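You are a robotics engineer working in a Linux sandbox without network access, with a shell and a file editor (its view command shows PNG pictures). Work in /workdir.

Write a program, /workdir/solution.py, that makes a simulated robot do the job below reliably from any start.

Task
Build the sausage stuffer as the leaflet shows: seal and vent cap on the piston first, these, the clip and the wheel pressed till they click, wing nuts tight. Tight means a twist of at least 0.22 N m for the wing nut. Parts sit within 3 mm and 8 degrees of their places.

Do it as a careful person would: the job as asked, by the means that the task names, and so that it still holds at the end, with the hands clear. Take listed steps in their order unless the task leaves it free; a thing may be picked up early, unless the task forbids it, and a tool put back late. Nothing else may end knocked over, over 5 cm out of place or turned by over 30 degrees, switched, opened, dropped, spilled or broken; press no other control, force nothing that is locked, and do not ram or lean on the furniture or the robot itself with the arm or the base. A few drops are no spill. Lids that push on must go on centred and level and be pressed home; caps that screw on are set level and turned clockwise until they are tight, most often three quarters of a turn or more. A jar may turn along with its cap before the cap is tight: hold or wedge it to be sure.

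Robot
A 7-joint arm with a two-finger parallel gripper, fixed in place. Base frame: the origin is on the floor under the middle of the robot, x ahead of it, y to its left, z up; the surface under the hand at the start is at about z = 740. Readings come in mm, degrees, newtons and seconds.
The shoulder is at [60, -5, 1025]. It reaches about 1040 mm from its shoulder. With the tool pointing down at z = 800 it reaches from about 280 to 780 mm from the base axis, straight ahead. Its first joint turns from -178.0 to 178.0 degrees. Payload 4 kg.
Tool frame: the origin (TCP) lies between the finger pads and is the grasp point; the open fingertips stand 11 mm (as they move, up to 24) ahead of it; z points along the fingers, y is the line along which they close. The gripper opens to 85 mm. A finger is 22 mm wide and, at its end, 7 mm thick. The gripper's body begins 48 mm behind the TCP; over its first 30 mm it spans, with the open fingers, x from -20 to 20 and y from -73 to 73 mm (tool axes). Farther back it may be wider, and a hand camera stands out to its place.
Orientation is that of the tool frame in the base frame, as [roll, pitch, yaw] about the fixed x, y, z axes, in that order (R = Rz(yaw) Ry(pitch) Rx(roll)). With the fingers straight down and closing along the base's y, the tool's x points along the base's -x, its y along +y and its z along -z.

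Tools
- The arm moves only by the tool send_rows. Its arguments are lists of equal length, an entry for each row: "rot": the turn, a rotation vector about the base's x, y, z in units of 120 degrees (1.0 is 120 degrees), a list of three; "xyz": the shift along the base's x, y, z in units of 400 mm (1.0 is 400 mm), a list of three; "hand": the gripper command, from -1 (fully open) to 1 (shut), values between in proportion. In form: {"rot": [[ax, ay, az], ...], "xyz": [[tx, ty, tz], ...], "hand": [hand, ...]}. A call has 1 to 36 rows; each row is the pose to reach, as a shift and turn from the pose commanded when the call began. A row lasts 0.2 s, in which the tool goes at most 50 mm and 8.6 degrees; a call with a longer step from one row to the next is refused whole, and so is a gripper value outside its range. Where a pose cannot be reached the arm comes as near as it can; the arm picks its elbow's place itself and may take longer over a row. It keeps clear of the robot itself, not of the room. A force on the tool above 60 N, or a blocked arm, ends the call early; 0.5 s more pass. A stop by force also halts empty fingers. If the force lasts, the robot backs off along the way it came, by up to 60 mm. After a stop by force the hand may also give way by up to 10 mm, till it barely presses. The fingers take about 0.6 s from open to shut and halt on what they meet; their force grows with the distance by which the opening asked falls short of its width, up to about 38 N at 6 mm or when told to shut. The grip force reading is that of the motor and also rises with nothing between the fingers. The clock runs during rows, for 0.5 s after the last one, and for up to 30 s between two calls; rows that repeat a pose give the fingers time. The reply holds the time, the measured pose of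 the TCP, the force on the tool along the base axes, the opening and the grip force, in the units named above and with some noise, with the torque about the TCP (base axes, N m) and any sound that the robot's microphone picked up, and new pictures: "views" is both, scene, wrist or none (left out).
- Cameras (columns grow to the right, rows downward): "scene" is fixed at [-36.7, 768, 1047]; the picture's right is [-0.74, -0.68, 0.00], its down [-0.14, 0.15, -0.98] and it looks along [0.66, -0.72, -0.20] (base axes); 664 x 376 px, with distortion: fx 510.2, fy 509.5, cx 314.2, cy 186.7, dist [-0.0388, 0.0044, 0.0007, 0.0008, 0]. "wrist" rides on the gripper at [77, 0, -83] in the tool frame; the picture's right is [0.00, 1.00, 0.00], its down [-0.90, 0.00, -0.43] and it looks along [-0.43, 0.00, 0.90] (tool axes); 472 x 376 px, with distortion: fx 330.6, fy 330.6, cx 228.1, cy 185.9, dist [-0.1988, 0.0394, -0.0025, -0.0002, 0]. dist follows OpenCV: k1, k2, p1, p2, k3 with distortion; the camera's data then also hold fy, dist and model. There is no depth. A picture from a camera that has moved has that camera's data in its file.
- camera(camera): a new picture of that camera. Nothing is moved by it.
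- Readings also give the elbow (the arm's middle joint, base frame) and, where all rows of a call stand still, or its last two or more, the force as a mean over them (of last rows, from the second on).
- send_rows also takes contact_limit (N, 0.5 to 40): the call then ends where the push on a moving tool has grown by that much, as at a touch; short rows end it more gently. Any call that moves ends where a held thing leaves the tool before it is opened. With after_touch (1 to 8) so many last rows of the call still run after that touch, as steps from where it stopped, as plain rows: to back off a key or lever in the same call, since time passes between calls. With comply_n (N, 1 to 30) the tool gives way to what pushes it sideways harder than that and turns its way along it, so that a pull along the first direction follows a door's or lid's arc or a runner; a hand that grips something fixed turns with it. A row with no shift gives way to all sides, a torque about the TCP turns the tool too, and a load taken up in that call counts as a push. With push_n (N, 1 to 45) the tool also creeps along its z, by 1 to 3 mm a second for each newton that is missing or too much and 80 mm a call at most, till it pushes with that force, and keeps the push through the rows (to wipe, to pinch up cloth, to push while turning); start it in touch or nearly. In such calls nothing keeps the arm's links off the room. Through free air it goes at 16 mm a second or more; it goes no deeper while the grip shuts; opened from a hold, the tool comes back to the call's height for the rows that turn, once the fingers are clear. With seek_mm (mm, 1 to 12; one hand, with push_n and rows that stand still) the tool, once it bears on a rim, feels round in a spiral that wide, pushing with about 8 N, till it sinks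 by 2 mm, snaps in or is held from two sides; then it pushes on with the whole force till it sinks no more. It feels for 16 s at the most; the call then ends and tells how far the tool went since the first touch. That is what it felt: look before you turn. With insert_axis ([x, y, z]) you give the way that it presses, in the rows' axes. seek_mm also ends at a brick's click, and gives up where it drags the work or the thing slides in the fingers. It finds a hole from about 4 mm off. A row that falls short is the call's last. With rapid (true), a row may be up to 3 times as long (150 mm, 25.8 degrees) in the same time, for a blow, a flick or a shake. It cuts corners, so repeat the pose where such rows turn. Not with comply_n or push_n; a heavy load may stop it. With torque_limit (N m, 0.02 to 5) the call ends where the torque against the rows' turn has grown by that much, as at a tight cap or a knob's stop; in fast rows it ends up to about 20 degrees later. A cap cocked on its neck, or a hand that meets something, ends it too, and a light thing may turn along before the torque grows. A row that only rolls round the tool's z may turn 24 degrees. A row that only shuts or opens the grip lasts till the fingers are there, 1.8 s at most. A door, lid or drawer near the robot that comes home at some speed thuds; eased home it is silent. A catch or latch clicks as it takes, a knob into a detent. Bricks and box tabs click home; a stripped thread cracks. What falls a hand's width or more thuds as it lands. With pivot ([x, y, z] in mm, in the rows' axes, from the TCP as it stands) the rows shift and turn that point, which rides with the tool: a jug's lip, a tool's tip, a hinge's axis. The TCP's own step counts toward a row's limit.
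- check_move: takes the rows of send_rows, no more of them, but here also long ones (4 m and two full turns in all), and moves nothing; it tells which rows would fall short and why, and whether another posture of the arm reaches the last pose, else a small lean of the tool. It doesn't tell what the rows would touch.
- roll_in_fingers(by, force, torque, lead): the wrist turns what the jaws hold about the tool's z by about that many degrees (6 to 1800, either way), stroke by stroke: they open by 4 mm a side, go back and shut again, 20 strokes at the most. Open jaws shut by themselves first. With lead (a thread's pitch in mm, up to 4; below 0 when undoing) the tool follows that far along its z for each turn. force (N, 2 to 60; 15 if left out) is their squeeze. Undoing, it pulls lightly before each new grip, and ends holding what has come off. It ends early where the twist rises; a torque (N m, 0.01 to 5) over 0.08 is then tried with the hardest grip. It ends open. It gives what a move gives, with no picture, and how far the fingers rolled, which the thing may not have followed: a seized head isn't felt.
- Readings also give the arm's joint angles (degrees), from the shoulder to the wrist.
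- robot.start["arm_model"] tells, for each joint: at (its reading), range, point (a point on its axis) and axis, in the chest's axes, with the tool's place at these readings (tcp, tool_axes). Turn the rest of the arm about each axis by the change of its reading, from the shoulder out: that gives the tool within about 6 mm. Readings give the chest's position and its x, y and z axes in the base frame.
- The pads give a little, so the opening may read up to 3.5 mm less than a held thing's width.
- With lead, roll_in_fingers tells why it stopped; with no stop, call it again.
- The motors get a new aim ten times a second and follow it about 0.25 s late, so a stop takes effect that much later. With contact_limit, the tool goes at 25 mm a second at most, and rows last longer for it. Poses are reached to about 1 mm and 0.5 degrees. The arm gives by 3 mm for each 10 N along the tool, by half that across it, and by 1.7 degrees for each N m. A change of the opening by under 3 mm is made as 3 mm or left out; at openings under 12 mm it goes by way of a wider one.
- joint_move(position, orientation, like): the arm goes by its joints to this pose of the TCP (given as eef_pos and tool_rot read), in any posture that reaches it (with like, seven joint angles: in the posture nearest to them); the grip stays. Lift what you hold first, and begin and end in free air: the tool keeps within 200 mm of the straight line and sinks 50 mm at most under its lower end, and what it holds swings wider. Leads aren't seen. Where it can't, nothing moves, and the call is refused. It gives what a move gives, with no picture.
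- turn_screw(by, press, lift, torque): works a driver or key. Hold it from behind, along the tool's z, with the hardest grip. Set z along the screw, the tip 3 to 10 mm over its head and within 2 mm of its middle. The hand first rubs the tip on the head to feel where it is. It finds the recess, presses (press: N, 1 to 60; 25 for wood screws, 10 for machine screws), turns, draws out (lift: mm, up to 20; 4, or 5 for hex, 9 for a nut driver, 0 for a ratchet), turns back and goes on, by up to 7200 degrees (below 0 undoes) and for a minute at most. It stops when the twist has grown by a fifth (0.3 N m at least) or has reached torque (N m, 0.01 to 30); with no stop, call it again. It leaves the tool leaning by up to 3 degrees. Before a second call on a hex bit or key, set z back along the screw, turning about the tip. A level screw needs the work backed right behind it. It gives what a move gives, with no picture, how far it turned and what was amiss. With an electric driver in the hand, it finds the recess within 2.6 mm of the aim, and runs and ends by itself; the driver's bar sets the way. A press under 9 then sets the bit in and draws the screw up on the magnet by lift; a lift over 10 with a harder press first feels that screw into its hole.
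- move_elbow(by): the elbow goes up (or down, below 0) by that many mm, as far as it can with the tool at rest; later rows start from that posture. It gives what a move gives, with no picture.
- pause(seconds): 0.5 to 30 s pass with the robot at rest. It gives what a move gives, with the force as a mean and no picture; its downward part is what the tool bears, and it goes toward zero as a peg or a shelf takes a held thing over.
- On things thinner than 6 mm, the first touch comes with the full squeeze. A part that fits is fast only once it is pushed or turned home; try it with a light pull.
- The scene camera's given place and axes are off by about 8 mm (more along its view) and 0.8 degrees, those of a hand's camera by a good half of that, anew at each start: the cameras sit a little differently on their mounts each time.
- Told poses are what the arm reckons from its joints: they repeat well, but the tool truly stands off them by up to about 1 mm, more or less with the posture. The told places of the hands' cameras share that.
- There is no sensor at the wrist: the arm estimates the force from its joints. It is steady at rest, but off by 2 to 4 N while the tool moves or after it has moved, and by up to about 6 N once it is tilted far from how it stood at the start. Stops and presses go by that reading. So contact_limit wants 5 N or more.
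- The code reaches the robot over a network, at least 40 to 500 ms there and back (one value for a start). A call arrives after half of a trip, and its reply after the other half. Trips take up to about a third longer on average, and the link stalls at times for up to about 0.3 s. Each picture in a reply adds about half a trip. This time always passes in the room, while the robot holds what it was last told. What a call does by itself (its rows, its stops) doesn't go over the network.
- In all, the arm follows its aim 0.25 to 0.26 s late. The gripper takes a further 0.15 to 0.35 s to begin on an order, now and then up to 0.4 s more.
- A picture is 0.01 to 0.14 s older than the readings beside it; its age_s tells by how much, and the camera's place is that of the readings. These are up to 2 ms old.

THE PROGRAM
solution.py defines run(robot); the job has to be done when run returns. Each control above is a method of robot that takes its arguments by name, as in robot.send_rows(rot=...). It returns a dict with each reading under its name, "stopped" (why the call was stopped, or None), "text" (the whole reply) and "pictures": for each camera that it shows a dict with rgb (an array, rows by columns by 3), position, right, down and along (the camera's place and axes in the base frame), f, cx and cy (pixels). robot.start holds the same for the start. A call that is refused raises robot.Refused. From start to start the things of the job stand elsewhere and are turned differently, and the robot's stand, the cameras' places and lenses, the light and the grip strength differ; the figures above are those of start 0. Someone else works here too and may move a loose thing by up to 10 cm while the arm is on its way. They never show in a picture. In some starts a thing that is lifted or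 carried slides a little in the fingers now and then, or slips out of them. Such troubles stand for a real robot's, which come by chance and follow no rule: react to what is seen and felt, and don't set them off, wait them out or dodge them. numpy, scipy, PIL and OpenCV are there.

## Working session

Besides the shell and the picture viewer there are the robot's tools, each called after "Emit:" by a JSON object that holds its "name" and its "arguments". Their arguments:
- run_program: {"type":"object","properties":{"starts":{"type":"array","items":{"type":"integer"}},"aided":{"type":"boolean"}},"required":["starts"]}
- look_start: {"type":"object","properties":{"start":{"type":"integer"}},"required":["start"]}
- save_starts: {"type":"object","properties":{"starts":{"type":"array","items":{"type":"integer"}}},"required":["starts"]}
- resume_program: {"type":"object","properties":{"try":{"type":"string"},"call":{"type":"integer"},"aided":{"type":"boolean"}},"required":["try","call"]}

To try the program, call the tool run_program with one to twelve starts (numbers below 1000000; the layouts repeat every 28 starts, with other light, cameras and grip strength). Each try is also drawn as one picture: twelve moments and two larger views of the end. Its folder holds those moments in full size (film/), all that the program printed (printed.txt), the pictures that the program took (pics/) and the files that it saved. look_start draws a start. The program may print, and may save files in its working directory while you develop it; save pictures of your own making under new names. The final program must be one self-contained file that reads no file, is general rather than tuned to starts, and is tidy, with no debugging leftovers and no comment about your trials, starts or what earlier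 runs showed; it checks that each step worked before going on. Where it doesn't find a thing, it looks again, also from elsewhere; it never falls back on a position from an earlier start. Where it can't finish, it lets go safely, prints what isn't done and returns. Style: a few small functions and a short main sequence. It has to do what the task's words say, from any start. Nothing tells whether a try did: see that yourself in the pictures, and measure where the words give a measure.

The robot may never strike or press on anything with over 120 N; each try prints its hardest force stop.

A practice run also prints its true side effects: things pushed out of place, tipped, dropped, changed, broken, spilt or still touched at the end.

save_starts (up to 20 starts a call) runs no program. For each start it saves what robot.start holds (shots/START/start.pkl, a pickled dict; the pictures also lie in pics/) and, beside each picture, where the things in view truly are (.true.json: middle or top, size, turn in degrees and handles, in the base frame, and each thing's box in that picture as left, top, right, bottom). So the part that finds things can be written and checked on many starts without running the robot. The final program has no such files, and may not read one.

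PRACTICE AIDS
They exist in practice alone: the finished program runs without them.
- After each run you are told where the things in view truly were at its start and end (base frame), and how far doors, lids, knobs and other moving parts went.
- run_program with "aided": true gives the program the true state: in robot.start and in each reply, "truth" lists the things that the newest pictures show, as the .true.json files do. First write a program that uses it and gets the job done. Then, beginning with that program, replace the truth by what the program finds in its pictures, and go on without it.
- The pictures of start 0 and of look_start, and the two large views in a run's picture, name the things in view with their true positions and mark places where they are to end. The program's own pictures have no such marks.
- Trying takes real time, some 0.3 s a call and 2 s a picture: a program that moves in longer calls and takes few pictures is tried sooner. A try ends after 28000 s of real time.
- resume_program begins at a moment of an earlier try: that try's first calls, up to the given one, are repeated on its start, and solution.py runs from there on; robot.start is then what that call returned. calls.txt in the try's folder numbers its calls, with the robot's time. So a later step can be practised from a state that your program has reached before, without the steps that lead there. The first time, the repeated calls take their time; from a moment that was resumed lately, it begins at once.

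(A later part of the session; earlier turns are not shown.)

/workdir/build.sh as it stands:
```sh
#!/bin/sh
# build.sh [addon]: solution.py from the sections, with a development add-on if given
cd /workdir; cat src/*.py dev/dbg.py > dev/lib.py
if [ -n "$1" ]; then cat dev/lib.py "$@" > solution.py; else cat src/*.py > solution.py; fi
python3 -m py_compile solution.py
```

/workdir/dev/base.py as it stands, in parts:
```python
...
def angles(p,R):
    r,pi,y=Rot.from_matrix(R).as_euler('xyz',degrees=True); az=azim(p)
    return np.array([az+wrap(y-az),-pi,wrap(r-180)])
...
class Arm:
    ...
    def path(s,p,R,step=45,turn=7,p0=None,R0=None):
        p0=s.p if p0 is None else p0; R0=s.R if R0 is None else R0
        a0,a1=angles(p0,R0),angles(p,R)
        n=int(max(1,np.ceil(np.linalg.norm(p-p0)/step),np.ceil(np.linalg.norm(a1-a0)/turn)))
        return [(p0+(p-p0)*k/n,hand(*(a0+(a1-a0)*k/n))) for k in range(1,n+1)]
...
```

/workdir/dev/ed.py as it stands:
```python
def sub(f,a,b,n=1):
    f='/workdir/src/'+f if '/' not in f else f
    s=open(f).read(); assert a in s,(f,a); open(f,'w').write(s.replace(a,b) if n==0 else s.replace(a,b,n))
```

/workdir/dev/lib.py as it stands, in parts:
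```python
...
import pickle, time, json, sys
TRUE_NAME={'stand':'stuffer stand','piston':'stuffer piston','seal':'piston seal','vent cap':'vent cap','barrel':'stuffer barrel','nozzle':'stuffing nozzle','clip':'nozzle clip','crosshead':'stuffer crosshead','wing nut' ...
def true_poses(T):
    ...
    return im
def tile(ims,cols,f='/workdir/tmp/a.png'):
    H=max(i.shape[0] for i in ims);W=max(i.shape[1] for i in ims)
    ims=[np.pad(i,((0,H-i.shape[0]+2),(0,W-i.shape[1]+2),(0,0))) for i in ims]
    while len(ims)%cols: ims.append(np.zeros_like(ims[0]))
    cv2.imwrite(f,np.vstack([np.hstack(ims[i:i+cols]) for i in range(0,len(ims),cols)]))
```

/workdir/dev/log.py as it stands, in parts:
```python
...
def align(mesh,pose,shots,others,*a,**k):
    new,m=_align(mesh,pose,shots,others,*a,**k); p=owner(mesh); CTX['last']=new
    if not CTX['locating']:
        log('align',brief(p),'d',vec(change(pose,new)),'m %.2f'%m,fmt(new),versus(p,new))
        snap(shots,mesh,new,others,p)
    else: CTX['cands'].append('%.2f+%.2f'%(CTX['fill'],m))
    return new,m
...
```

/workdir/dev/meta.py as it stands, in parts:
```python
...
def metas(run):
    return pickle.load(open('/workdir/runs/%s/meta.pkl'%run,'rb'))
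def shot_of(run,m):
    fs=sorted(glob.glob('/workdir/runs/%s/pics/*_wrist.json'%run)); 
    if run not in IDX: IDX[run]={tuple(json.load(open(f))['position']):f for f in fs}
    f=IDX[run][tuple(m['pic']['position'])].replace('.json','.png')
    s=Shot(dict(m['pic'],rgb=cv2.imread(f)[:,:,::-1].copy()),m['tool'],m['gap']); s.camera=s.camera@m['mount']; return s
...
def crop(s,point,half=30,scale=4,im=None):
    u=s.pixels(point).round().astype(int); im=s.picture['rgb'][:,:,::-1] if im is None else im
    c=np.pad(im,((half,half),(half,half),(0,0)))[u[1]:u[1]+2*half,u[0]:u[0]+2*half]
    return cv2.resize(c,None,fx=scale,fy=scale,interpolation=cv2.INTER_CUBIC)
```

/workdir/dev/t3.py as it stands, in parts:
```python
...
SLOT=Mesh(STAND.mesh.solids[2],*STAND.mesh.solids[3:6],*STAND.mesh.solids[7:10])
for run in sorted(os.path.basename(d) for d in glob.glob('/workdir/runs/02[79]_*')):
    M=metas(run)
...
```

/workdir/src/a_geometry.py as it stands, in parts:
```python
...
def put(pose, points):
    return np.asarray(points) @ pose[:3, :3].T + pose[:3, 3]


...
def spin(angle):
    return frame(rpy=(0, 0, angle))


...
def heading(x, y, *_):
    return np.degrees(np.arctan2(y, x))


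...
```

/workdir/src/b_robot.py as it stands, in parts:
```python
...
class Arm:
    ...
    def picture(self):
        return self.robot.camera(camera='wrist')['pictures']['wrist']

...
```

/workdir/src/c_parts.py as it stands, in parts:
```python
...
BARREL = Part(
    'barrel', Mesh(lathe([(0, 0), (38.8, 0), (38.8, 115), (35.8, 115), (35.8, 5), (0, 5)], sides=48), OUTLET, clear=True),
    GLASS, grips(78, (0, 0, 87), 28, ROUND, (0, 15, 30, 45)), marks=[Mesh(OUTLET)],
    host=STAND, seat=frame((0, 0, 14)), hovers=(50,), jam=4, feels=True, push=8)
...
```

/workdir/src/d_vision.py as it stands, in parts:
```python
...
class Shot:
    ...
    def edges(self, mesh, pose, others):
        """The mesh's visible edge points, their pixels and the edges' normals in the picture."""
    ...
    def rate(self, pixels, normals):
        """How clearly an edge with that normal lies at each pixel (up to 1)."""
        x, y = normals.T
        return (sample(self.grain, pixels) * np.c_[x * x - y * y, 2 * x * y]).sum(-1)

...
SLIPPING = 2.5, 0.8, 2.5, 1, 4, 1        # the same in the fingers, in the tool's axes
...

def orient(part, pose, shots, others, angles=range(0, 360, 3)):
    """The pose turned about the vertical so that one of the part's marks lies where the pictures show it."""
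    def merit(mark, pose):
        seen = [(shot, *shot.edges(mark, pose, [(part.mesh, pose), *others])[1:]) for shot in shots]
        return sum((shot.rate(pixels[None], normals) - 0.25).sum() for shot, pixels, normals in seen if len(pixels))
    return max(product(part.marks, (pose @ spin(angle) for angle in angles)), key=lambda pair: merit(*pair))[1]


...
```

```bash
cd /workdir; cat src/g_scene.py src/h_fitter.py src/i_main.py
```

```text
# ---------------------------------------------------------------- keeping track of the parts

FAN = [(460, -15), (460, 10), (460, 35), (460, 58), (700, 50), (700, 33), (700, 16), (700, -1), (700, -18)]
STAND_VIEWS = [(290, 90, 20), (290, 0, 0), (250, 0, 55), (250, -60, 45), (290, -90, 20)]
SEEN = 0.35                              # the least match at which a part counts as seen


class Scene:
    """What the hand camera has shown of the table."""

    def __init__(self, arm):
        self.arm, self.mount, self.table = arm, np.eye(4), None
        self.clutter = np.full(CELLS, TABLE, np.float32)
        self.poses, self.fitted = {}, ()                     # of the loose parts; the parts that sit on their hosts

    def mesh(self, part):
        return joined(part, self.fitted)

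    def things(self, *left_out):
        return {part: (self.mesh(part), pose) for part, pose in self.poses.items() if part not in left_out}

    def room(self, *left_out, fixed=()):
        return Room(self.clutter, self.things(*left_out), set(KIT) - {STAND, *fixed})

    def hemmed(self, part, stand):
        """Tells whether the hand could not get at the part once the stuffer, at that pose, is built up to it."""
        room = Room(self.clutter, {STAND: (joined(STAND, tuple(KIT[1:KIT.index(part)])), stand)}, ())
        return np.isinf(room.gripping(part, self.poses[part], [*part.grips, *part.spares]).min())

    def shoot(self):
        shot = Shot(self.arm.picture(), self.arm.pose, self.arm.gap)
        shot.camera = shot.camera @ self.mount
        return shot

    def look(self, target, distance, yaw, tilt):
        self.arm.rise()
        self.arm.grip(OPEN)
        self.arm.travel(viewpoint(self.room(), target, distance, yaw, tilt))
        return self.shoot()

    def sweep(self, offset):
        """Pictures from high above, all over the table."""
        self.arm.rise()
        self.arm.grip(OPEN)
        shots = []
        for radius, angle in FAN:
            below = frame((*SHOULDER[:2], TABLE), (0, 0, angle + offset)) @ frame((radius, 0, 0))
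            self.arm.travel(below @ hand(0, 25) @ frame(-LENS - LENS_AXIS * 430))
            shots.append(self.shoot())
        return shots

    def adjust(self, shots):
        """Corrects the camera's place, in these and all later pictures, by what they show of the stand."""
        self.poses[STAND], error, match = calibrate(self.poses[STAND], shots)
        if match < 0.4:
            raise Trouble('the stand is not seen clearly')
        self.mount = self.mount @ error
        for shot in shots:
            shot.camera = shot.camera @ error

    def begin(self, attempt):
        """Finds the stand, sets the camera right by it, and finds the other parts."""
        shots = self.sweep(4 * attempt)
        self.table, self.poses = table_colour(shots), {}
        self.poses[STAND] = max((calibrate(pose, shots) for pose, _ in spot(STAND, shots, [], self.table)),
                                key=lambda found: found[2])[0]
        self.adjust(shots)
        self.survey(shots)
        self.adjust(shots + [self.look(put(self.poses[STAND], (0, -10, 60)), *view) for view in STAND_VIEWS])

    def survey(self, shots):
        """Finds the loose parts anew, and what else is on the table."""
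        self.poses = {STAND: self.poses[STAND]}
        for part in BARREL, PISTON, CROSSHEAD, SEAL, WHEEL, NOZZLE, CLIP, CAP, *NUTS:
            if part not in self.fitted:
                self.locate(part, shots, self.poses[STAND][:3, 3], 520)
        self.clutter = chart(shots, self.things().values(), self.table)

    def locate(self, part, shots, middle, radius):
        """Searches the pictures for the part, around the middle; tells whether it is there."""
        others, found = self.things(part).values(), []
        for pose, fill in spot(part, shots, others, self.table, middle, radius, [SEAL, CAP] * (part is PISTON)):
            if fill > 0.4:
                pose, match = align(self.mesh(part), pose, shots, others)
                found += [(fill + match, pose)] * bool(match > SEEN and fill + match > 0.9)
        if found:
            self.poses[part] = max(found, key=lambda entry: entry[0])[1]
        return bool(found)

    def refine(self, part, shots, spread=SLIDING):
        pose, match = align(self.mesh(part), self.poses[part], shots, self.things(part).values(), spread)
        if match < SEEN:
            raise Trouble(f'the {part.name} is not where it was')
        self.poses[part] = pose

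    def aim(self, part, shot):
        """Corrects the pose of the part's host by a close picture, paying no heed to what towers over the seat."""
        host, top = part.host, part.seat[2, 3] + part.hovers[0] + 20
        mesh = joined(host, tuple(other for other in self.fitted if put(other.seat, other.mesh.bounds)[:, 2].max() < top))
        pose, match = align(mesh, self.poses[host], [shot], self.things(host).values(), (3, 3, 0, 0, 0, 0.5))
        if match < 0.25:
            raise Trouble(f'the {host.name} is not where it was')
        self.poses[host] = pose

    def glimpse(self, part):
        """A close picture of the part, if it is still at or near its last known place."""
        for distance in (400 if part is STAND else 230, 400) * (part in self.poses):
            middle = np.minimum(put(self.poses[part], part.mesh.bounds.mean(0)), (np.inf, np.inf, TABLE + 25))
            shot = self.look(middle, distance, 0, 30)
            if self.locate(part, [shot], middle, 130):
                return shot

    def find(self, part):
        """Takes a close look at the part, searching the table for it if need be."""
        if not (shot := self.glimpse(part)):
            self.survey(self.sweep(np.random.uniform(-8, 8)))
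            if not (shot := self.glimpse(part)):
                raise Trouble(f'the {part.name} is nowhere to be seen')
        middle = put(self.poses[part], (0, 0, 8))
        if part is CAP:
            yaw = (heading(*self.poses[part][:, 2]) - heading(*middle - SHOULDER) + 90) % 180 - 90
            self.refine(part, shots := [shot] + [self.look(middle, 170, yaw, tilt) for tilt in (-15, 65)])
            ends = self.poses[part], self.poses[part] @ frame((0, 0, 16), (180, 0, 0))
            self.poses[part] = max(ends, key=lambda pose: hollow(pose, shots))
        elif part.marks:
            self.refine(part, shots := [shot] + [self.look(middle, 250, 0, tilt) for tilt in (-10, 60)])
            self.poses[part] = orient(part, self.poses[part], shots, self.things(part).values())
            self.refine(part, shots, (2, 2, 0, 0, 0, 2))

    def confirm(self, part, seat):
        """Tells whether the part is seen on that seat: from where the hand is, or else from elsewhere."""
        self.fitted = tuple(other for other in self.fitted if other is not part)
        loose = dict(self.poses)
        self.poses[part] = pose = up(self.poses[part.host], part.short) @ seat
        for view in (None, (230, 0, 40), (230, 50, 15)):
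            shot = self.look(put(pose, part.mesh.corners.mean(0)), *view) if view else self.shoot()
            others = self.things(part).values()
            found, match = align(self.mesh(part), pose, [shot], others, (1, 1, 5, 1, 1, 5))
            fill = 0 if part.mesh.clear else shot.fill(shot.coloured(part.colour, self.table), part.mesh, found, others)
            if match > SEEN and match + fill > 0.58:
                self.fitted += (part,)
                del self.poses[part]
                return True
        self.poses = loose
# ---------------------------------------------------------------- handling the parts

NUDGES = [(0, 0), (0, 0), (0.7, 0), (-0.7, 0), (0, 0.7), (0, -0.7), (1.5, 0), (-1.5, 0), (0, 1.5), (0, -1.5)]
TIGHT = 0.45                             # N m: what the task asks for, and a margin for the noise of the reading


class Fitter:
    """Carries the parts to their seats and fastens them."""

    def __init__(self, robot):
        self.arm = Arm(robot)
        self.scene = Scene(self.arm)
        self.part = self.held = self.origin = None           # the part in hand, its pose there, and where it was taken
        self.seats, self.clicked = {}, set()                 # the seats chosen for the parts; those that clicked
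        self.nudges = {part: cycle(NUDGES) for part in KIT}

    def take(self, part, grip):
        """Shuts the fingers on the part, and returns its pose in the tool frame."""
        arm, scene = self.arm, self.scene
        arm.rise()
        arm.grip(grip.width + SLACK)
        arm.travel(up(scene.poses[part] @ grip.pose, 50))
        scene.refine(part, [scene.shoot()], (20, 20, 0, 0, 0, 1 if part.marks else 10))
        goal = scene.poses[part] @ grip.pose
        arm.move(up(goal, 12), contact_limit=12)
        arm.settle(goal, contact_limit=10)
        arm.grip(grip.width - 8)
        if abs(arm.gap - grip.width) > 3.5:
            raise Trouble(f'the fingers missed the {part.name}')
        return twist(change(frame(), inv(arm.pose) @ goal) * (1, 0, 1, 0, 1, 0)) @ inv(grip.pose)

    def pick(self, part, grip):
        self.held = self.take(part, grip)
        self.part, self.origin = part, self.scene.poses[part]
        self.arm.load = put(self.held, part.mesh.bounds)

    def sight(self):
        """Checks whether the part has slid in the fingers, and returns the picture."""
        shot, mesh = self.scene.shoot(), self.scene.mesh(self.part)
        pose, match = align(mesh, shot.tool @ self.held, [shot], [], SLIPPING, shot.tool)
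        points, pixels, _ = shot.edges(mesh, shot.tool @ self.held, [])
        slid = norm(shot.pixels(points, pose) - pixels, axis=1).mean() > 2.5
        if match < (0.45 if slid else 0.25):
            raise Trouble(f'the {self.part.name} has shifted in the fingers')
        self.held = moved(self.held, change(self.held, inv(shot.tool) @ pose) * (slid, 1, slid, slid, slid, slid))
        if self.part is BARREL:
            self.held = self.held @ inv(pose) @ orient(BARREL, pose, [shot], [], sorted(np.arange(-12, 12.1, 0.5), key=abs))
        self.scene.poses[self.part] = shot.tool @ self.held
        return shot

    def release(self):
        self.part = self.arm.load = None
        self.arm.grip(self.arm.gap + 10)
        self.arm.move(up(self.arm.pose, 50))

    def set_down(self, pose):
        self.arm.travel(up(pose @ inv(self.held), 14))
        self.arm.lower(17)
        self.arm.shift((0, 0, 0.7, 0, 0, 0))
        self.scene.poses[self.part] = pose
        self.release()

    def recover(self):
        """Puts back what the hand holds, or notes where it fell, and gets clear."""
        if self.arm.load is not None:
            part = self.part
            self.set_down(self.origin)
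            self.seats.pop(part, None)
        elif self.part:
            self.scene.poses[self.part] = frame((*self.arm.pose[:2, 3], TABLE)) @ self.part.rest
            self.part = None
        else:
            self.arm.grip(self.arm.gap + 10)
        self.arm.rise()

    def shelve(self, part, use=None, waiting=()):
        """Moves the part to a free place, lying so that use(room, pose) is low; or else what keeps the hand from it."""
        room, grips = self.scene.room(part, fixed=waiting), [*part.grips, *part.spares]
        costs = room.gripping(part, self.scene.poses[part], grips)
        if costs.min() >= BLOCKED:
            grip = cheapest(grips, costs, f'the {part.name} cannot be gripped')
            return self.clear(room.hits(reach_of(self.scene.poses[part] @ grip.pose, grip.width + SLACK)), *waiting, part)
        grips, costs = zip(*((grip, cost) for grip, cost in zip(grips, costs) if cost < BLOCKED))
        use = use or (lambda room, pose: room.gripping(part, pose, part.grips).min())
        options = []
        for point in islice(room.spots(part, put(within_reach(self.scene.poses[STAND]), (0, -25, 0))), 10):
            for pose in (frame(point, (0, 0, yaw)) @ part.rest for yaw in ROUND):
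                if (later := use(room, pose)) < BLOCKED:
                    totals = 2 * later + room.gripping(part, pose, grips) + costs
                    options += [(totals.min(), pose, grips[totals.argmin()])] * bool(totals.min() < BLOCKED)
            if any(option[0] < 5 for option in options):
                break
        _, pose, grip = cheapest(options, [option[0] for option in options], f'there is no place for the {part.name}')
        self.pick(part, grip)
        self.set_down(pose)

    def clear(self, blockers, *waiting):
        """Moves the first of these parts out of the way."""
        self.scene.find(blockers[0])
        self.shelve(blockers[0], waiting=waiting)

    def draw_stand(self, attempt):
        """Slides the stand toward the robot if the hand cannot work straight down on it, and makes room around it."""
        scene = self.scene
        if attempt:
            scene.find(STAND)
        for _ in range(10):
            start, room = scene.poses[STAND], scene.room(STAND)
            step = change(start, end := within_reach(start))
            if hemmed := [part for part in scene.things(STAND) if scene.hemmed(part, end)]:
                self.clear(hemmed)
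                continue
            if norm(step) < 1:
                return
            costs = scene.room().gripping(STAND, start, STAND.grips) + room.gripping(STAND, end, STAND.grips)
            grip = cheapest(STAND.grips, costs, 'the stand cannot be gripped')
            body = np.vstack([STAND.mesh.surface(3), reach_of(grip.pose, grip.width + SLACK)])
            swept = np.vstack([put(moved(start, step * share), body) for share in np.linspace(0, 1 + 10 / norm(step), 8)])
            if blockers := [part for part in room.hits(swept) if part]:
                self.clear(blockers)
                continue
            self.take(STAND, grip)
            self.arm.move(moved(self.arm.pose, step), pace=5)
            self.release()
            scene.poses[STAND] = end
            scene.find(STAND)
        raise Trouble('there is still no room to work')

    def fetch(self, part):
        """Picks the part up with a grip that can seat it, making room first if need be; returns its seat."""
        scene, host = self.scene, part.host
        for _ in range(7):
            if host is not STAND:
                scene.find(host)
            scene.find(part)
            room = scene.room(part, fixed=[host])
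            seating = room.seating(part, scene.poses[host])
            costs = seating + room.gripping(part, scene.poses[part], part.grips)
            if costs.min() < BLOCKED:
                way, grip = np.unravel_index(costs.argmin(), costs.shape)
                self.pick(part, part.grips[grip])
                return seats(part)[way]
            if seating.min() < BLOCKED:
                self.shelve(part, lambda room, pose: (seating + room.gripping(part, pose, part.grips)).min())
            elif host is not STAND:
                self.shelve(host, lambda room, pose: room.seating(SEAL, pose).min() + room.seating(CAP, pose).min())
            else:
                seat, grip = cheapest(list(product(seats(part), part.grips)), seating.ravel(), 'its seat is out of reach')
                self.clear(room.hits(reach_of(up(scene.poses[host], part.short) @ seat @ grip.pose, grip.width + 10)))
        raise Trouble('there is no room to take it')

    def insert(self, part, seat):
        """Lines the held part up over its seat and lowers it in; returns the force reading in free air."""
        arm, scene = self.arm, self.scene

        def goal(height, nudge=(0, 0)):
            return scene.poses[part.host] @ frame((*nudge, height)) @ seat @ inv(self.held)
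        arm.travel(goal(part.hovers[0]))
        for attempt, nudge in zip(range(8), self.nudges[part]):
            for height in part.hovers[-1 if attempt else 0:]:
                arm.move(goal(height))
                scene.aim(part, self.sight())
            arm.settle(goal(height, nudge), self.held[:3, 3])
            free = arm.force
            arm.lower(height - part.short + 5)
            arm.bear(8 if part.feels else 3, free)
            if part.feels and change(goal(0), arm.pose)[2] > part.jam:
                arm.feel()
            if change(goal(0), arm.pose)[2] < part.jam:
                return free
            arm.move(up(arm.pose, 8))
        raise Trouble('it does not go in')

    def fit(self, part):
        """Brings the part to its seat and lets go of it there."""
        arm = self.arm
        self.seats[part], clicks = self.fetch(part), arm.clicks
        free = self.insert(part, self.seats[part])
        arm.load = None
        if part.push and arm.clicks == clicks:
            arm.bear(part.push, free)
        if part.short:
            arm.move(up(arm.pose, 1.5))
        else:
            arm.bear(1, free)
        self.release()
        if arm.clicks > clicks:
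            self.clicked.add(part)

    def tamp(self, part):
        """Presses on the seated part with the fingertips until it clicks."""
        arm, scene, host = self.arm, self.scene, part.host
        press = cheapest(part.tamps, scene.room(fixed=KIT).tamping(part, scene.poses[host]), 'there is no room to press it')

        def goal(height):
            return up(scene.poses[host] @ part.seat @ press.pose, height)
        arm.rise()
        arm.grip(press.width)
        arm.travel(goal(35))
        scene.aim(part, scene.shoot())
        arm.settle(goal(9))
        free, clicks = arm.force, arm.clicks
        arm.lower(13)
        arm.bear(34, free)
        arm.move(goal(35))
        if arm.clicks == clicks:
            raise Trouble('it has not clicked')
        self.clicked.add(part)

    def tighten(self, nut):
        """Turns the nut down its stud, half a turn at a stroke, until it is tight."""
        arm, scene, grip = self.arm, self.scene, nut.grips[0]
        arm.grip(46)
        arm.travel(up(scene.poses[STAND] @ self.seats[nut] @ grip.pose, 40))
        scene.aim(nut, scene.shoot())
        hold, snug = up(scene.poses[STAND] @ self.seats[nut] @ grip.pose, 1), False
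        arm.move(hold)
        for _ in range(24):
            arm.turn(-180 * ((160 - arm.angles[6]) // 180), 20)
            arm.move(hold @ spin(heading(*(inv(hold) @ arm.pose)[:, 0])))
            free = arm.torque
            arm.grip(grip.width - 8)
            if arm.gap < grip.width - 4:
                raise Trouble('the fingers missed it')
            if snug and arm.wring(free + TIGHT):
                arm.grip(46)
                return arm.move(up(arm.pose, 50))
            snug = arm.turn(min(180, arm.angles[6] + 160), 8, torque_limit=TIGHT)
            hold[:2, 3] = (hold[:2, 3] + arm.pose[:2, 3]) / 2        # the stud is midway between a stroke's ends
            arm.grip(46)
        raise Trouble('it does not get tight')

    def mount(self, part, attempt):
        """Seats the part, unless it already sits there, and fastens it."""
        if attempt:
            self.scene.find(part.host)
        if not (part in self.seats and self.scene.confirm(part, self.seats[part])):
            self.fit(part)
            if not self.scene.confirm(part, self.seats[part]):
                raise Trouble('it is not on its seat')
        if part.tamps and part not in self.clicked:
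            self.tamp(part)
        if part in NUTS:
            self.tighten(part)


# ---------------------------------------------------------------- the job

def persist(fitter, name, step):
    """Tries a step a few times, getting clear after each failure; tells whether it worked."""
    for attempt in range(8):
        try:
            if attempt:
                fitter.recover()
            step(attempt)
            return True
        except (Trouble, fitter.arm.robot.Refused) as trouble:
            print(f'Trying to {name}: {trouble}.')
    return False


def run(robot):
    fitter = Fitter(robot)
    steps = [(f'fit the {part.name}', partial(fitter.mount, part)) for part in KIT[1:]]
    steps.insert(2, ('bring the stand within reach', fitter.draw_stand))
    steps.insert(0, ('find the parts', fitter.scene.begin))
    while steps and persist(fitter, *steps[0]):
        del steps[0]
    persist(fitter, 'get clear', lambda attempt: fitter.recover())
    print('Not done: ' + ', '.join(name for name, _ in steps) + '.' if steps else 'The sausage stuffer is built.')
```

```bash
cd /workdir/dev; cat meta.py t1.py; cat log.py; cat > t5.py <<'E'
from t1 import *
import matplotlib
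ims=[]
for run in sorted(os.path.basename(d) for d in glob.glob('/workdir/runs/02[79]_*')):
    for m in metas(run):
        if m['part']!=3: continue
        s=shot_of(run,m); pose,mm=align(BARREL.mesh,s.tool@m['held'],[s],[],SLIPPING,s.tool)
        def merit(pose):
            _,px,n=s.edges(BARREL.marks[0],pose,[(BARREL.mesh,pose)])
            return ((s.rate(px[None],n)-.25).sum() if len(px) else 0), len(px)
        A=np.arange(-12,12.1,.5)
        M=np.array([merit(pose@spin(a)) for a in A])
        t=[t for t in m['truth'] if t['name']=='stuffer barrel'][0]['yaw']
        e=heading(*pose[:,0])-t
        k=M[:,0].argmax()
        print(run,'%.1f>%.1f'%(e,e+A[k]),'best %.1f n %d  at0 %.1f  attrue %.1f'%(M[k,0],M[k,1],M[24,0],M[abs(A+e).argmin(),0]))
E
sed -i '/matplotlib/d' t5.py; export OMP_NUM_THREADS=1 OPENBLAS_NUM_THREADS=1; python3 t5.py
```

```text
from lib import *
import glob,os
def metas(run):
    return pickle.load(open('/workdir/runs/%s/meta.pkl'%run,'rb'))
def shot_of(run,m):
    fs=sorted(glob.glob('/workdir/runs/%s/pics/*_wrist.json'%run)); 
    if run not in IDX: IDX[run]={tuple(json.load(open(f))['position']):f for f in fs}
    f=IDX[run][tuple(m['pic']['position'])].replace('.json','.png')
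    s=Shot(dict(m['pic'],rgb=cv2.imread(f)[:,:,::-1].copy()),m['tool'],m['gap']); s.camera=s.camera@m['mount']; return s
IDX={}
def crop(s,point,half=30,scale=4,im=None):
    u=s.pixels(point).round().astype(int); im=s.picture['rgb'][:,:,::-1] if im is None else im
    c=np.pad(im,((half,half),(half,half),(0,0)))[u[1]:u[1]+2*half,u[0]:u[0]+2*half]
    return cv2.resize(c,None,fx=scale,fy=scale,interpolation=cv2.INTER_CUBIC)
from meta import *
import lib
class A: pass
def scene_of(m):
    sc=Scene(A()); sc.table=m['table']; sc.poses={KIT[k]:T for k,T in m['poses'].items()}; sc.fitted=tuple(KIT[k] for k in m['fitted']); return sc
if __name__=='__main__':
  for run,ns,part in (('025_start13',(344,449,506,552,642),STAND),('025_start11',(530,534),STAND),('025_start2',(286,290,361,408,429),PISTON)):
    M=metas(run)
    for m in M:
        if m['n'] in ns:
            s=shot_of(run,m); sc=scene_of(m); t=time.time()
            mid=sc.poses[part][:3,3]
            c=[(round(f,2),round(align(sc.mesh(part),p,[s],sc.things(part).values())[1],2)) for p,f in spot(part,[s],sc.things(part).values(),sc.table,mid,130,[SEAL,CAP]*(part is PISTON))]
            r=sc.locate(part,[s],mid,130); print(run,m['n'],r,fmt(sc.poses[part]),np.array(c).tolist(),'%.1f'%(time.time()-t))
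  run='025_start2'; M=metas(run); ns=[m['n'] for m in M]
  for n in (127,226,280,301,355,373,423,441):
    k=ns.index(n); sh=[shot_of(run,m) for m in M[k-2:k+1]]; sc=scene_of(M[k]); print(n,fmt(orient(PISTON,sc.poses[PISTON],sh,sc.things(PISTON,CAP).values())))


# ======== logging add-on
LOG=open('log.txt','w'); CTX=dict(depth=0,arm=None,fitter=None,n=0,truth=None,meta=[],loud=False,locating=0)
def log(*a):
    print('%4d %6.0f'%(CTX['n'],CTX['arm'].reply['t'] if CTX['arm'] else 0),' '*CTX['depth']+' '.join(map(str,a)),file=LOG,flush=True)
def brief(a):
    if isinstance(a,Part): return a.name+(str(NUTS.index(a)) if a in NUTS else '')
    if isinstance(a,np.ndarray) and a.shape==(4,4): return fmt(a)
    if isinstance(a,Grip): return 'grip(%.0f)'%a.width
    if isinstance(a,(int,float,bool,np.floating,np.bool_)): return '%.4g'%a
    if isinstance(a,np.ndarray) and a.size<7: return vec(a)
    return ''
def trace(cls,name,loud=False,result=False):
    f=getattr(cls,name)
    def g(self,*a,**k):
        if cls is Fitter: CTX['fitter']=self
        log(name,*map(brief,a)); CTX['depth']+=1; was=CTX['loud']; CTX['loud']=loud or was; t=time.process_time()
        try:
            r=f(self,*a,**k)
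            if result: log('->',brief(r))
            return r
        except Trouble as e:
            if not getattr(e,'told',0): log('TROUBLE',e); e.told=1
            raise
        finally: CTX['depth']-=1; CTX['loud']=was
    setattr(cls,name,g)
for n in 'take pick set_down recover shelve clear draw_stand fetch insert fit tamp tighten mount release'.split(): trace(Fitter,n)
for n in 'begin sweep find'.split(): trace(Scene,n)
trace(Scene,'confirm',result=True)
trace(Arm,'bear',True); trace(Arm,'lower',True); trace(Arm,'turn',True); trace(Arm,'wring',True); trace(Arm,'feel',True)
_note=Arm.note
def note(self,o):
    CTX['arm']=self
    try: return _note(self,o)
    finally:
        if CTX['loud'] or o['stopped'] or o.get('heard'): log('.',fmt(self.pose),'F',vec(self.force),'Tz %.2f'%o['ft_torque'][2],'gap',o['finger_gap'],o.get('heard',''),(o['stopped'] or '')[:50],o['text'].split('first touch')[-1][:30].replace('\n',' ') if CTX.get('text') else '')
Arm.note=note
class Enough(Exception): pass
class Counted:
    def __init__(self,robot): self.r=robot; self.start=robot.start; self.Refused=robot.Refused
    def __getattr__(self,name):
        def f(**k):
            CTX['n']+=1
            if CTX['n']>LIMIT: raise Enough
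            try: o=getattr(self.r,name)(**k)
            except self.Refused as e: log('REFUSED',name,e,k if name=='joint_move' else '',vec(CTX['arm'].angles)); raise
            if name=='camera': CTX['truth']=o.get('truth')
            return o
        return f
def versus(part,pose):
    if not part: return ''
    c=[t for t in CTX['truth'] or [] if t['name']==TRUE_NAME[part.name]]
    if not c: return ''
    b=part.mesh.bounds.mean(0); m=put(pose,b); t=min(c,key=lambda t:norm(m-t['centre']))
    return 'est-true %s yaw %.0f/%.0f tilt %s'%(vec(m-t['centre']),heading(*pose[:,0]),t['yaw'],t['tilt'])
def owner(mesh):
    sc=CTX['fitter'].scene if CTX['fitter'] else None
    return next((p for p in KIT if p.mesh.solids[0] is mesh.solids[0]),None)
_align=align
def align(mesh,pose,shots,others,*a,**k):
    new,m=_align(mesh,pose,shots,others,*a,**k); p=owner(mesh); CTX['last']=new
    if not CTX['locating']:
        log('align',brief(p),'d',vec(change(pose,new)),'m %.2f'%m,fmt(new),versus(p,new))
        snap(shots,mesh,new,others,p)
    else: CTX['cands'].append('%.2f+%.2f'%(CTX['fill'],m))
    return new,m
def snap(shots,mesh,new,others,p):
    sc=CTX['fitter'].scene
    if len(shots)<4: cv2.imwrite('v%04d_%s.jpg'%(CTX['n'],brief(p).replace(' ','')),np.hstack([overlay(s,[(mesh,new)],others) for s in shots]),[cv2.IMWRITE_JPEG_QUALITY,88])
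_spot=spot
def spot(*a):
    for pose,fill in _spot(*a):
        CTX['fill']=fill
        if fill<=.4 and CTX['locating']: CTX['cands'].append('%.2f'%fill)
        yield pose,fill
_locate=Scene.locate
def locate(self,part,shots,*a):
    CTX['locating']=1; CTX['cands']=[]; old=self.poses.get(part)
    r=_locate(self,part,shots,*a); CTX['locating']=0
    log('locate',brief(part),' '.join(CTX['cands']),*([fmt(self.poses[part]),versus(part,self.poses[part]) if len(shots)==1 else ''] if r else ['NOT FOUND']))
    if r: snap(shots,self.mesh(part),self.poses[part],self.things(part).values(),part)
    return r
Scene.locate=locate
_sight=Fitter.sight
def sight(self):
    old=self.held; s=_sight(self); p,u,_=s.edges(self.scene.mesh(self.part),s.tool@old,[])
    log('SIGHT',brief(self.part),'px %.1f'%norm(s.pixels(p,CTX['last'])-u,axis=1).mean(),'old',versus(self.part,s.tool@old),'fit',versus(self.part,s.tool@self.held)); return s
Fitter.sight=sight
_insert=Fitter.insert
def insert(self,part,seat):
    r=_insert(self,part,seat); log('IN',brief(part),vec(change(self.scene.poses[part.host]@seat@inv(self.held),self.arm.pose))); return r
Fitter.insert=insert
_feel=Arm.feel
def feel(self):
    CTX['text']=1
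    try: return _feel(self)
    finally: CTX['text']=0
Arm.feel=feel
_hollow=hollow
def hollow(pose,shots):
    r=_hollow(pose,shots); log('hollow %.2f'%r,fmt(pose)); return r
_cal=calibrate
def calibrate(pose,shots):
    r=_cal(pose,shots); log('calibrate',fmt(r[0]),vec(change(np.eye(4),r[1])),'m %.2f'%r[2]); return r
_shoot=Scene.shoot
def shoot(self):
    s=_shoot(self); f=CTX['fitter']
    CTX['meta'].append(dict(n=CTX['n'],pic={k:v for k,v in s.picture.items() if k!='rgb'},tool=s.tool,gap=self.arm.gap,mount=self.mount,table=self.table,truth=CTX['truth'],
        poses={KIT.index(p):T for p,T in self.poses.items()},fitted=[KIT.index(p) for p in self.fitted],held=f.held,part=KIT.index(f.part) if f.part else None))
    pickle.dump(CTX['meta'],open('meta.pkl','wb'))
    return s
Scene.shoot=shoot
_init=Fitter.__init__
def init(self,robot):
    CTX['fitter']=self; _init(self,robot)
    if STATE:
        sc=self.scene; S=pickle.loads(zlib.decompress(base64.b64decode(STATE))); CTX['n']=CTX['from']=S['n']
        sc.mount,sc.table,sc.clutter=S['mount'],S['table'],np.float32(S['clutter']).repeat(2,0).repeat(2,1); sc.poses={KIT[k]:T for k,T in S['poses'].items()}
        sc.fitted=tuple(KIT[k] for k in S['fitted']); self.seats={KIT[k]:T for k,T in S['seats'].items()}; self.clicked={KIT[k] for k in S['clicked']}; self.arm.opening=S['opening']; CTX['skip']=S['step']
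Fitter.__init__=init
_persist=persist
def persist(fitter,name,step):
    sc=fitter.scene; CTX['step']=CTX.get('step',-1)+1
    if CTX['step']<CTX.get('skip',0): return True
    pickle.dump(dict(step=CTX['step'],n=CTX['n'],mount=sc.mount,table=sc.table,clutter=np.uint16(sc.clutter[::2,::2]),poses={KIT.index(p):T for p,T in sc.poses.items()},fitted=[KIT.index(p) for p in sc.fitted],
        seats={KIT.index(p):T for p,T in fitter.seats.items()},clicked=[KIT.index(p) for p in fitter.clicked],opening=fitter.arm.opening),open('state_%04d.pkl'%CTX['n'],'wb'))
    log('=====',name,'cpu %.0f'%time.process_time())
    return _persist(fitter,name,step)
import zlib,base64,warnings; warnings.filterwarnings('ignore',message='Gimbal')
LIMIT=2500; STATE=None; _run=run
def run(robot):
    try: _run(Counted(robot))
    except Enough: print('cut at the call limit')
    log('end cpu %.0f'%time.process_time())
027_start10 0.9>-8.6 best -10.4 n 91  at0 -14.3  attrue -14.6
027_start13 -0.9>0.1 best 11.9 n 80  at0 9.8  attrue 11.9
027_start15 -0.9>-0.4 best 22.1 n 79  at0 21.5  attrue 21.9
027_start2 -0.2>0.3 best 8.8 n 75  at0 8.5  attrue 8.5
027_start3 -0.4>-0.9 best 14.0 n 90  at0 13.7  attrue 12.3
027_start6 0.6>1.1 best 1.5 n 80  at0 0.7  attrue -1.0
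027_start7 0.1>1.1 best 6.3 n 94  at0 1.5  attrue 1.5
027_start8 0.4>-11.6 best -15.7 n 88  at0 -17.8  attrue -18.8
029_start12 -4.5>1.0 best 15.5 n 87  at0 -9.4  attrue 12.9
029_start12 -5.4>1.1 best 7.4 n 91  at0 -14.0  attrue 5.8
029_start14 -0.0>0.5 best 34.2 n 77  at0 33.4  attrue 33.4
029_start16 0.7>1.2 best -7.7 n 90  at0 -9.0  attrue -11.1
029_start17 0.5>1.0 best 15.3 n 83  at0 15.1  attrue 13.3
029_start18 -3.2>1.3 best 21.1 n 81  at0 3.7  attrue 14.3
029_start19 1.1>-1.4 best 15.1 n 77  at0 6.3  attrue 12.0
029_start20 0.1>0.1 best 11.5 n 85  at0 11.5  attrue 11.5
029_start21 -0.6>1.9 best 8.3 n 40  at0 4.0  attrue 4.1
029_start22 4.5>-0.0 best 6.6 n 74  at0 2.6  attrue 6.6
029_start5 0.2>0.2 best -7.5 n 80  at0 -7.5  attrue -7.5
029_start6 1.0>1.0 best 2.3 n 83  at0 2.3  attrue -0.5
029_start9 0.2>0.7 best 19.2 n 76  at0 18.0  attrue 18.0
```

```bash
cd /workdir/dev; cat > t6.py <<'E'
from t1 import *
ims=[]
for run in ['027_start10','027_start8','029_start16','029_start12','029_start22','029_start5']:
    for m in metas(run):
        if m['part']!=3: continue
        s=shot_of(run,m); pose,mm=align(BARREL.mesh,s.tool@m['held'],[s],[],SLIPPING,s.tool)
        im=s.picture['rgb'][:,:,::-1].copy()
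        _,px,n=s.edges(BARREL.marks[0],pose,[(BARREL.mesh,pose)])
        a=crop(s,put(pose,(0,-44,18)),45,4)
        for p in px.round().astype(int): im[p[1],p[0]]=(0,0,255)
        ims.append(np.vstack([cv2.resize(s.picture['rgb'][:,:,::-1],(360,287)),a,crop(s,put(pose,(0,-44,18)),45,4,im)])); break
cv2.imwrite('/workdir/tmp/a.png',np.hstack(ims))
E
python3 t6.py
```

```text
(no output)
```

View /workdir/tmp/a.png

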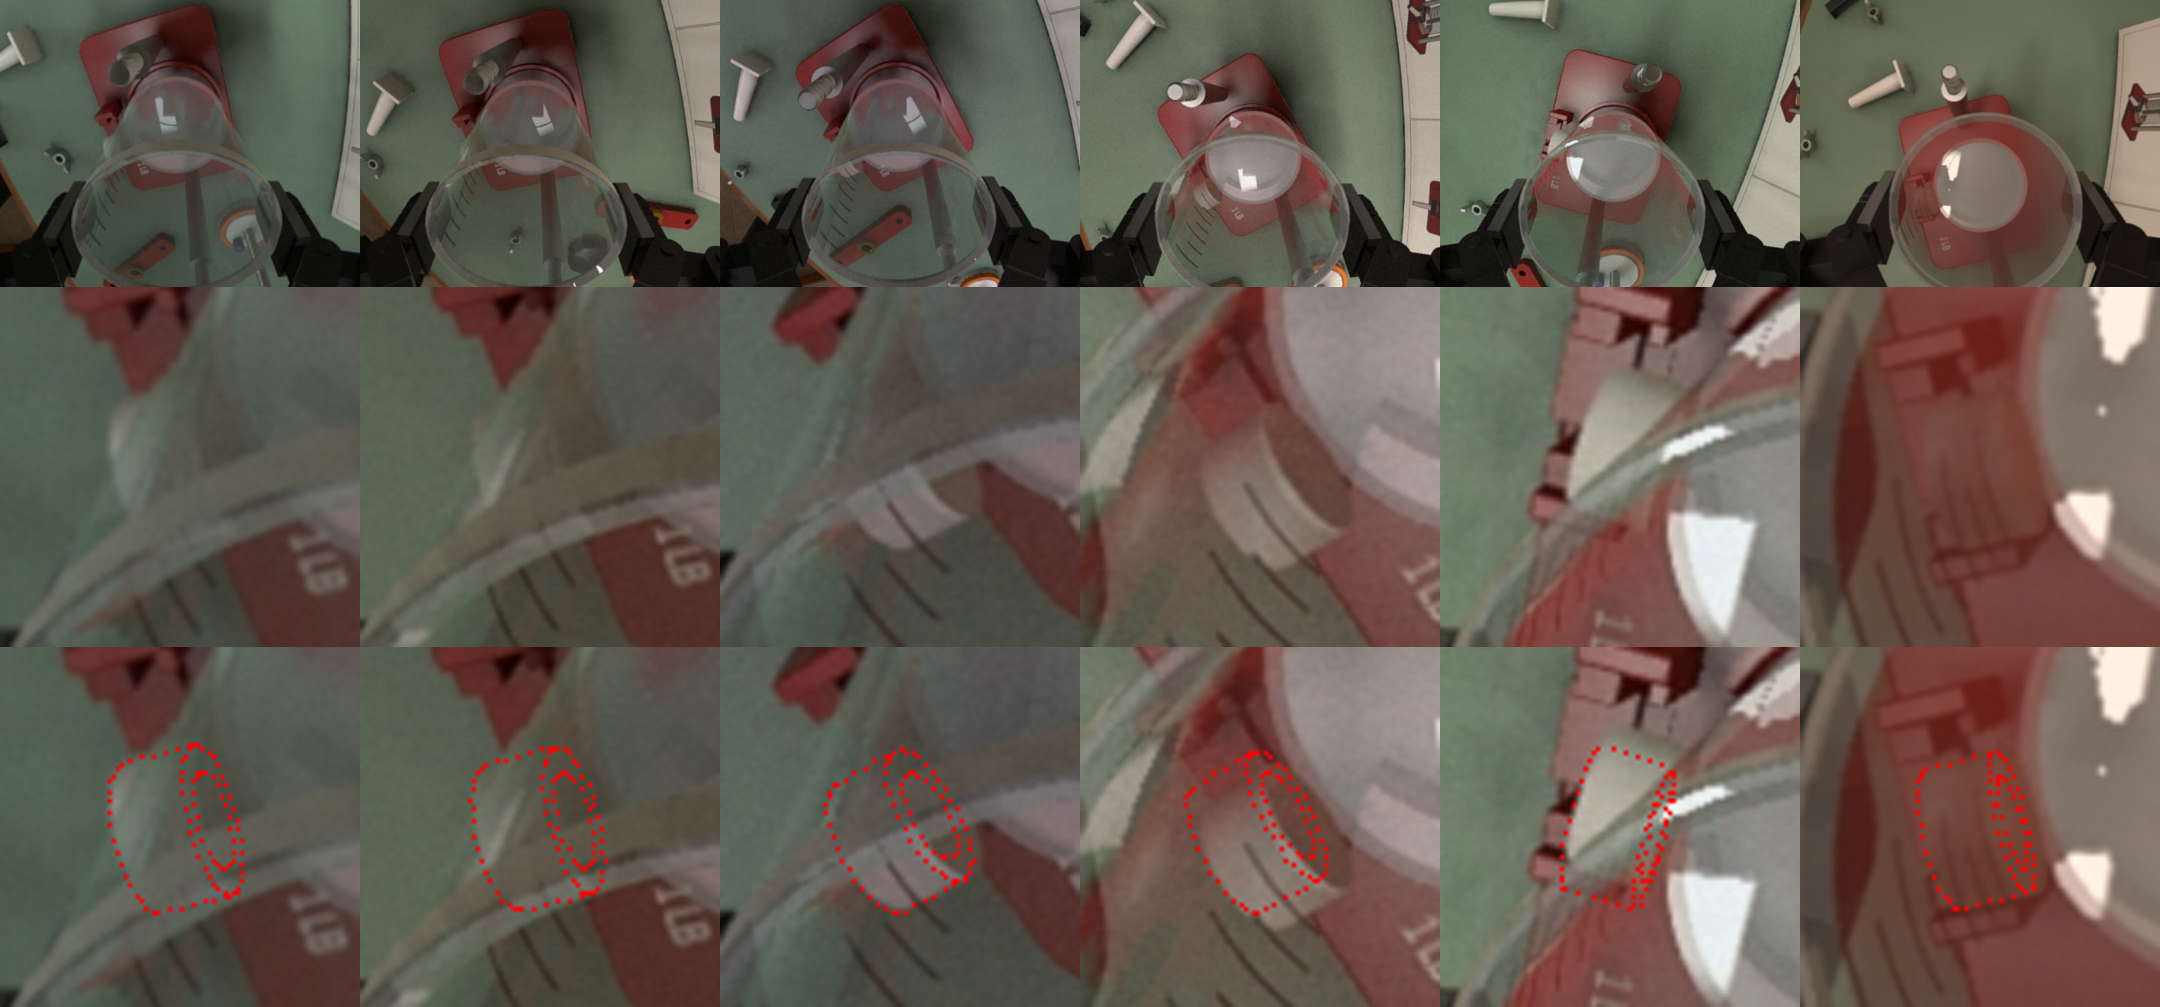

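```bash
cd /workdir/dev; cat > /tmp/e.py <<'E'
from ed import sub
sub('d_vision.py','''def orient(part, pose, shots, others, angles=range(0, 360, 3)):
    """The pose turned about the vertical so that one of the part's marks lies where the pictures show it."""
''','''def orient(part, pose, shots, others, angles=range(0, 360, 3), least=-np.inf):
    """The pose turned about the vertical so that one of the part's marks lies where the pictures show it;
    if none shows with more than the least merit, it is turned by the first of the angles."""
''')
sub('d_vision.py','''key=lambda pair: merit(*pair))[1]''','''key=lambda pair: max(least, merit(*pair)))[1]''')
sub('h_fitter.py','''            self.held = self.held @ inv(pose) @ orient(BARREL, pose, [shot], [], sorted(np.arange(-12, 12.1, 0.5), key=abs))
''','''            self.held = self.held @ inv(pose) @ orient(BARREL, pose, [shot], [], (0, *np.arange(-10, 10.1, 0.5)), least=3)
''')
E
PYTHONPATH=. python3 /tmp/e.py; cd ..; ./build.sh dev/log.py; cat dev/show.sh
```

```text
#!/bin/sh
# show.sh run from to [width]: the log between two call numbers, shortened
awk -v a=$2 -v b=$3 '$1>=a && $1<=b' /workdir/runs/$1/log.txt | sed 's/\(locate [a-z ]*[0-9]* [^ ]*\) [0-9.+ ]*/\1 /; s/  */ /g; s/stopped in row/STOP/; s/: the force on the tool changed.*//; s/est-true/e/g' | cut -c1-${4:-165}
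```

Emit:
{"name": "run_program", "arguments": {"starts": [12], "aided": true}}

```text
start 12: the program ran to its end; ended at 1450 s after 794 calls; force stops 0; side effects: none; picture: runs/032_start12/film.png
truly, at the start (base frame, mm): stuffer stand middle [633.0, 304.0, 824.0], turned -68.0 degrees; stuffer barrel middle [684.0, 496.0, 797.0], turned -61.0 degrees; stuffing nozzle middle [509.0, 422.0, 751.0], turned -55.0 degrees; stuffer piston middle [706.0, 114.0, 822.0], turned -130.0 degrees; stuffer crosshead middle [509.0, 96.0, 751.0], turned 15.0 degrees; nozzle clip middle [432.0, 466.0, 748.0], turned -43.0 degrees; piston seal middle [548.0, 571.0, 745.0], turned -1.0 degrees; vent cap middle [422.0, 18.0, 746.0], turned -128.0 degrees; wing nut middle [486.0, 483.0, 750.0], turned -141.0 degrees; wing nut middle [420.0, 201.0, 750.0], turned 85.0 degrees; hand wheel middle [613.0, 2.0, 752.0], turned 7.0 degrees
truly, at the end (base frame, mm): stuffer stand middle [610.0, 292.0, 824.0], turned -68.0 degrees; stuffer barrel middle [613.0, 294.0, 811.0], turned -69.0 degrees; stuffing nozzle middle [537.0, 263.0, 771.0], turned -68.0 degrees; stuffer piston middle [618.0, 295.0, 841.0], turned -69.0 degrees; stuffer crosshead middle [618.0, 296.0, 893.0], turned 113.0 degrees; nozzle clip middle [567.0, 275.0, 788.0], turned -67.0 degrees; piston seal middle [617.0, 295.0, 773.0], turned 29.0 degrees; vent cap middle [624.0, 277.0, 787.0], turned -72.0 degrees; wing nut middle [594.0, 353.0, 906.0], turned -73.0 degrees; wing nut middle [641.0, 239.0, 906.0], turned -74.0 degrees; hand wheel middle [618.0, 295.0, 924.0], turned -35.0 degrees; leaflet middle [889.0, 303.0, 873.0], turned -89.0 degrees
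The sausage stuffer is built.
```

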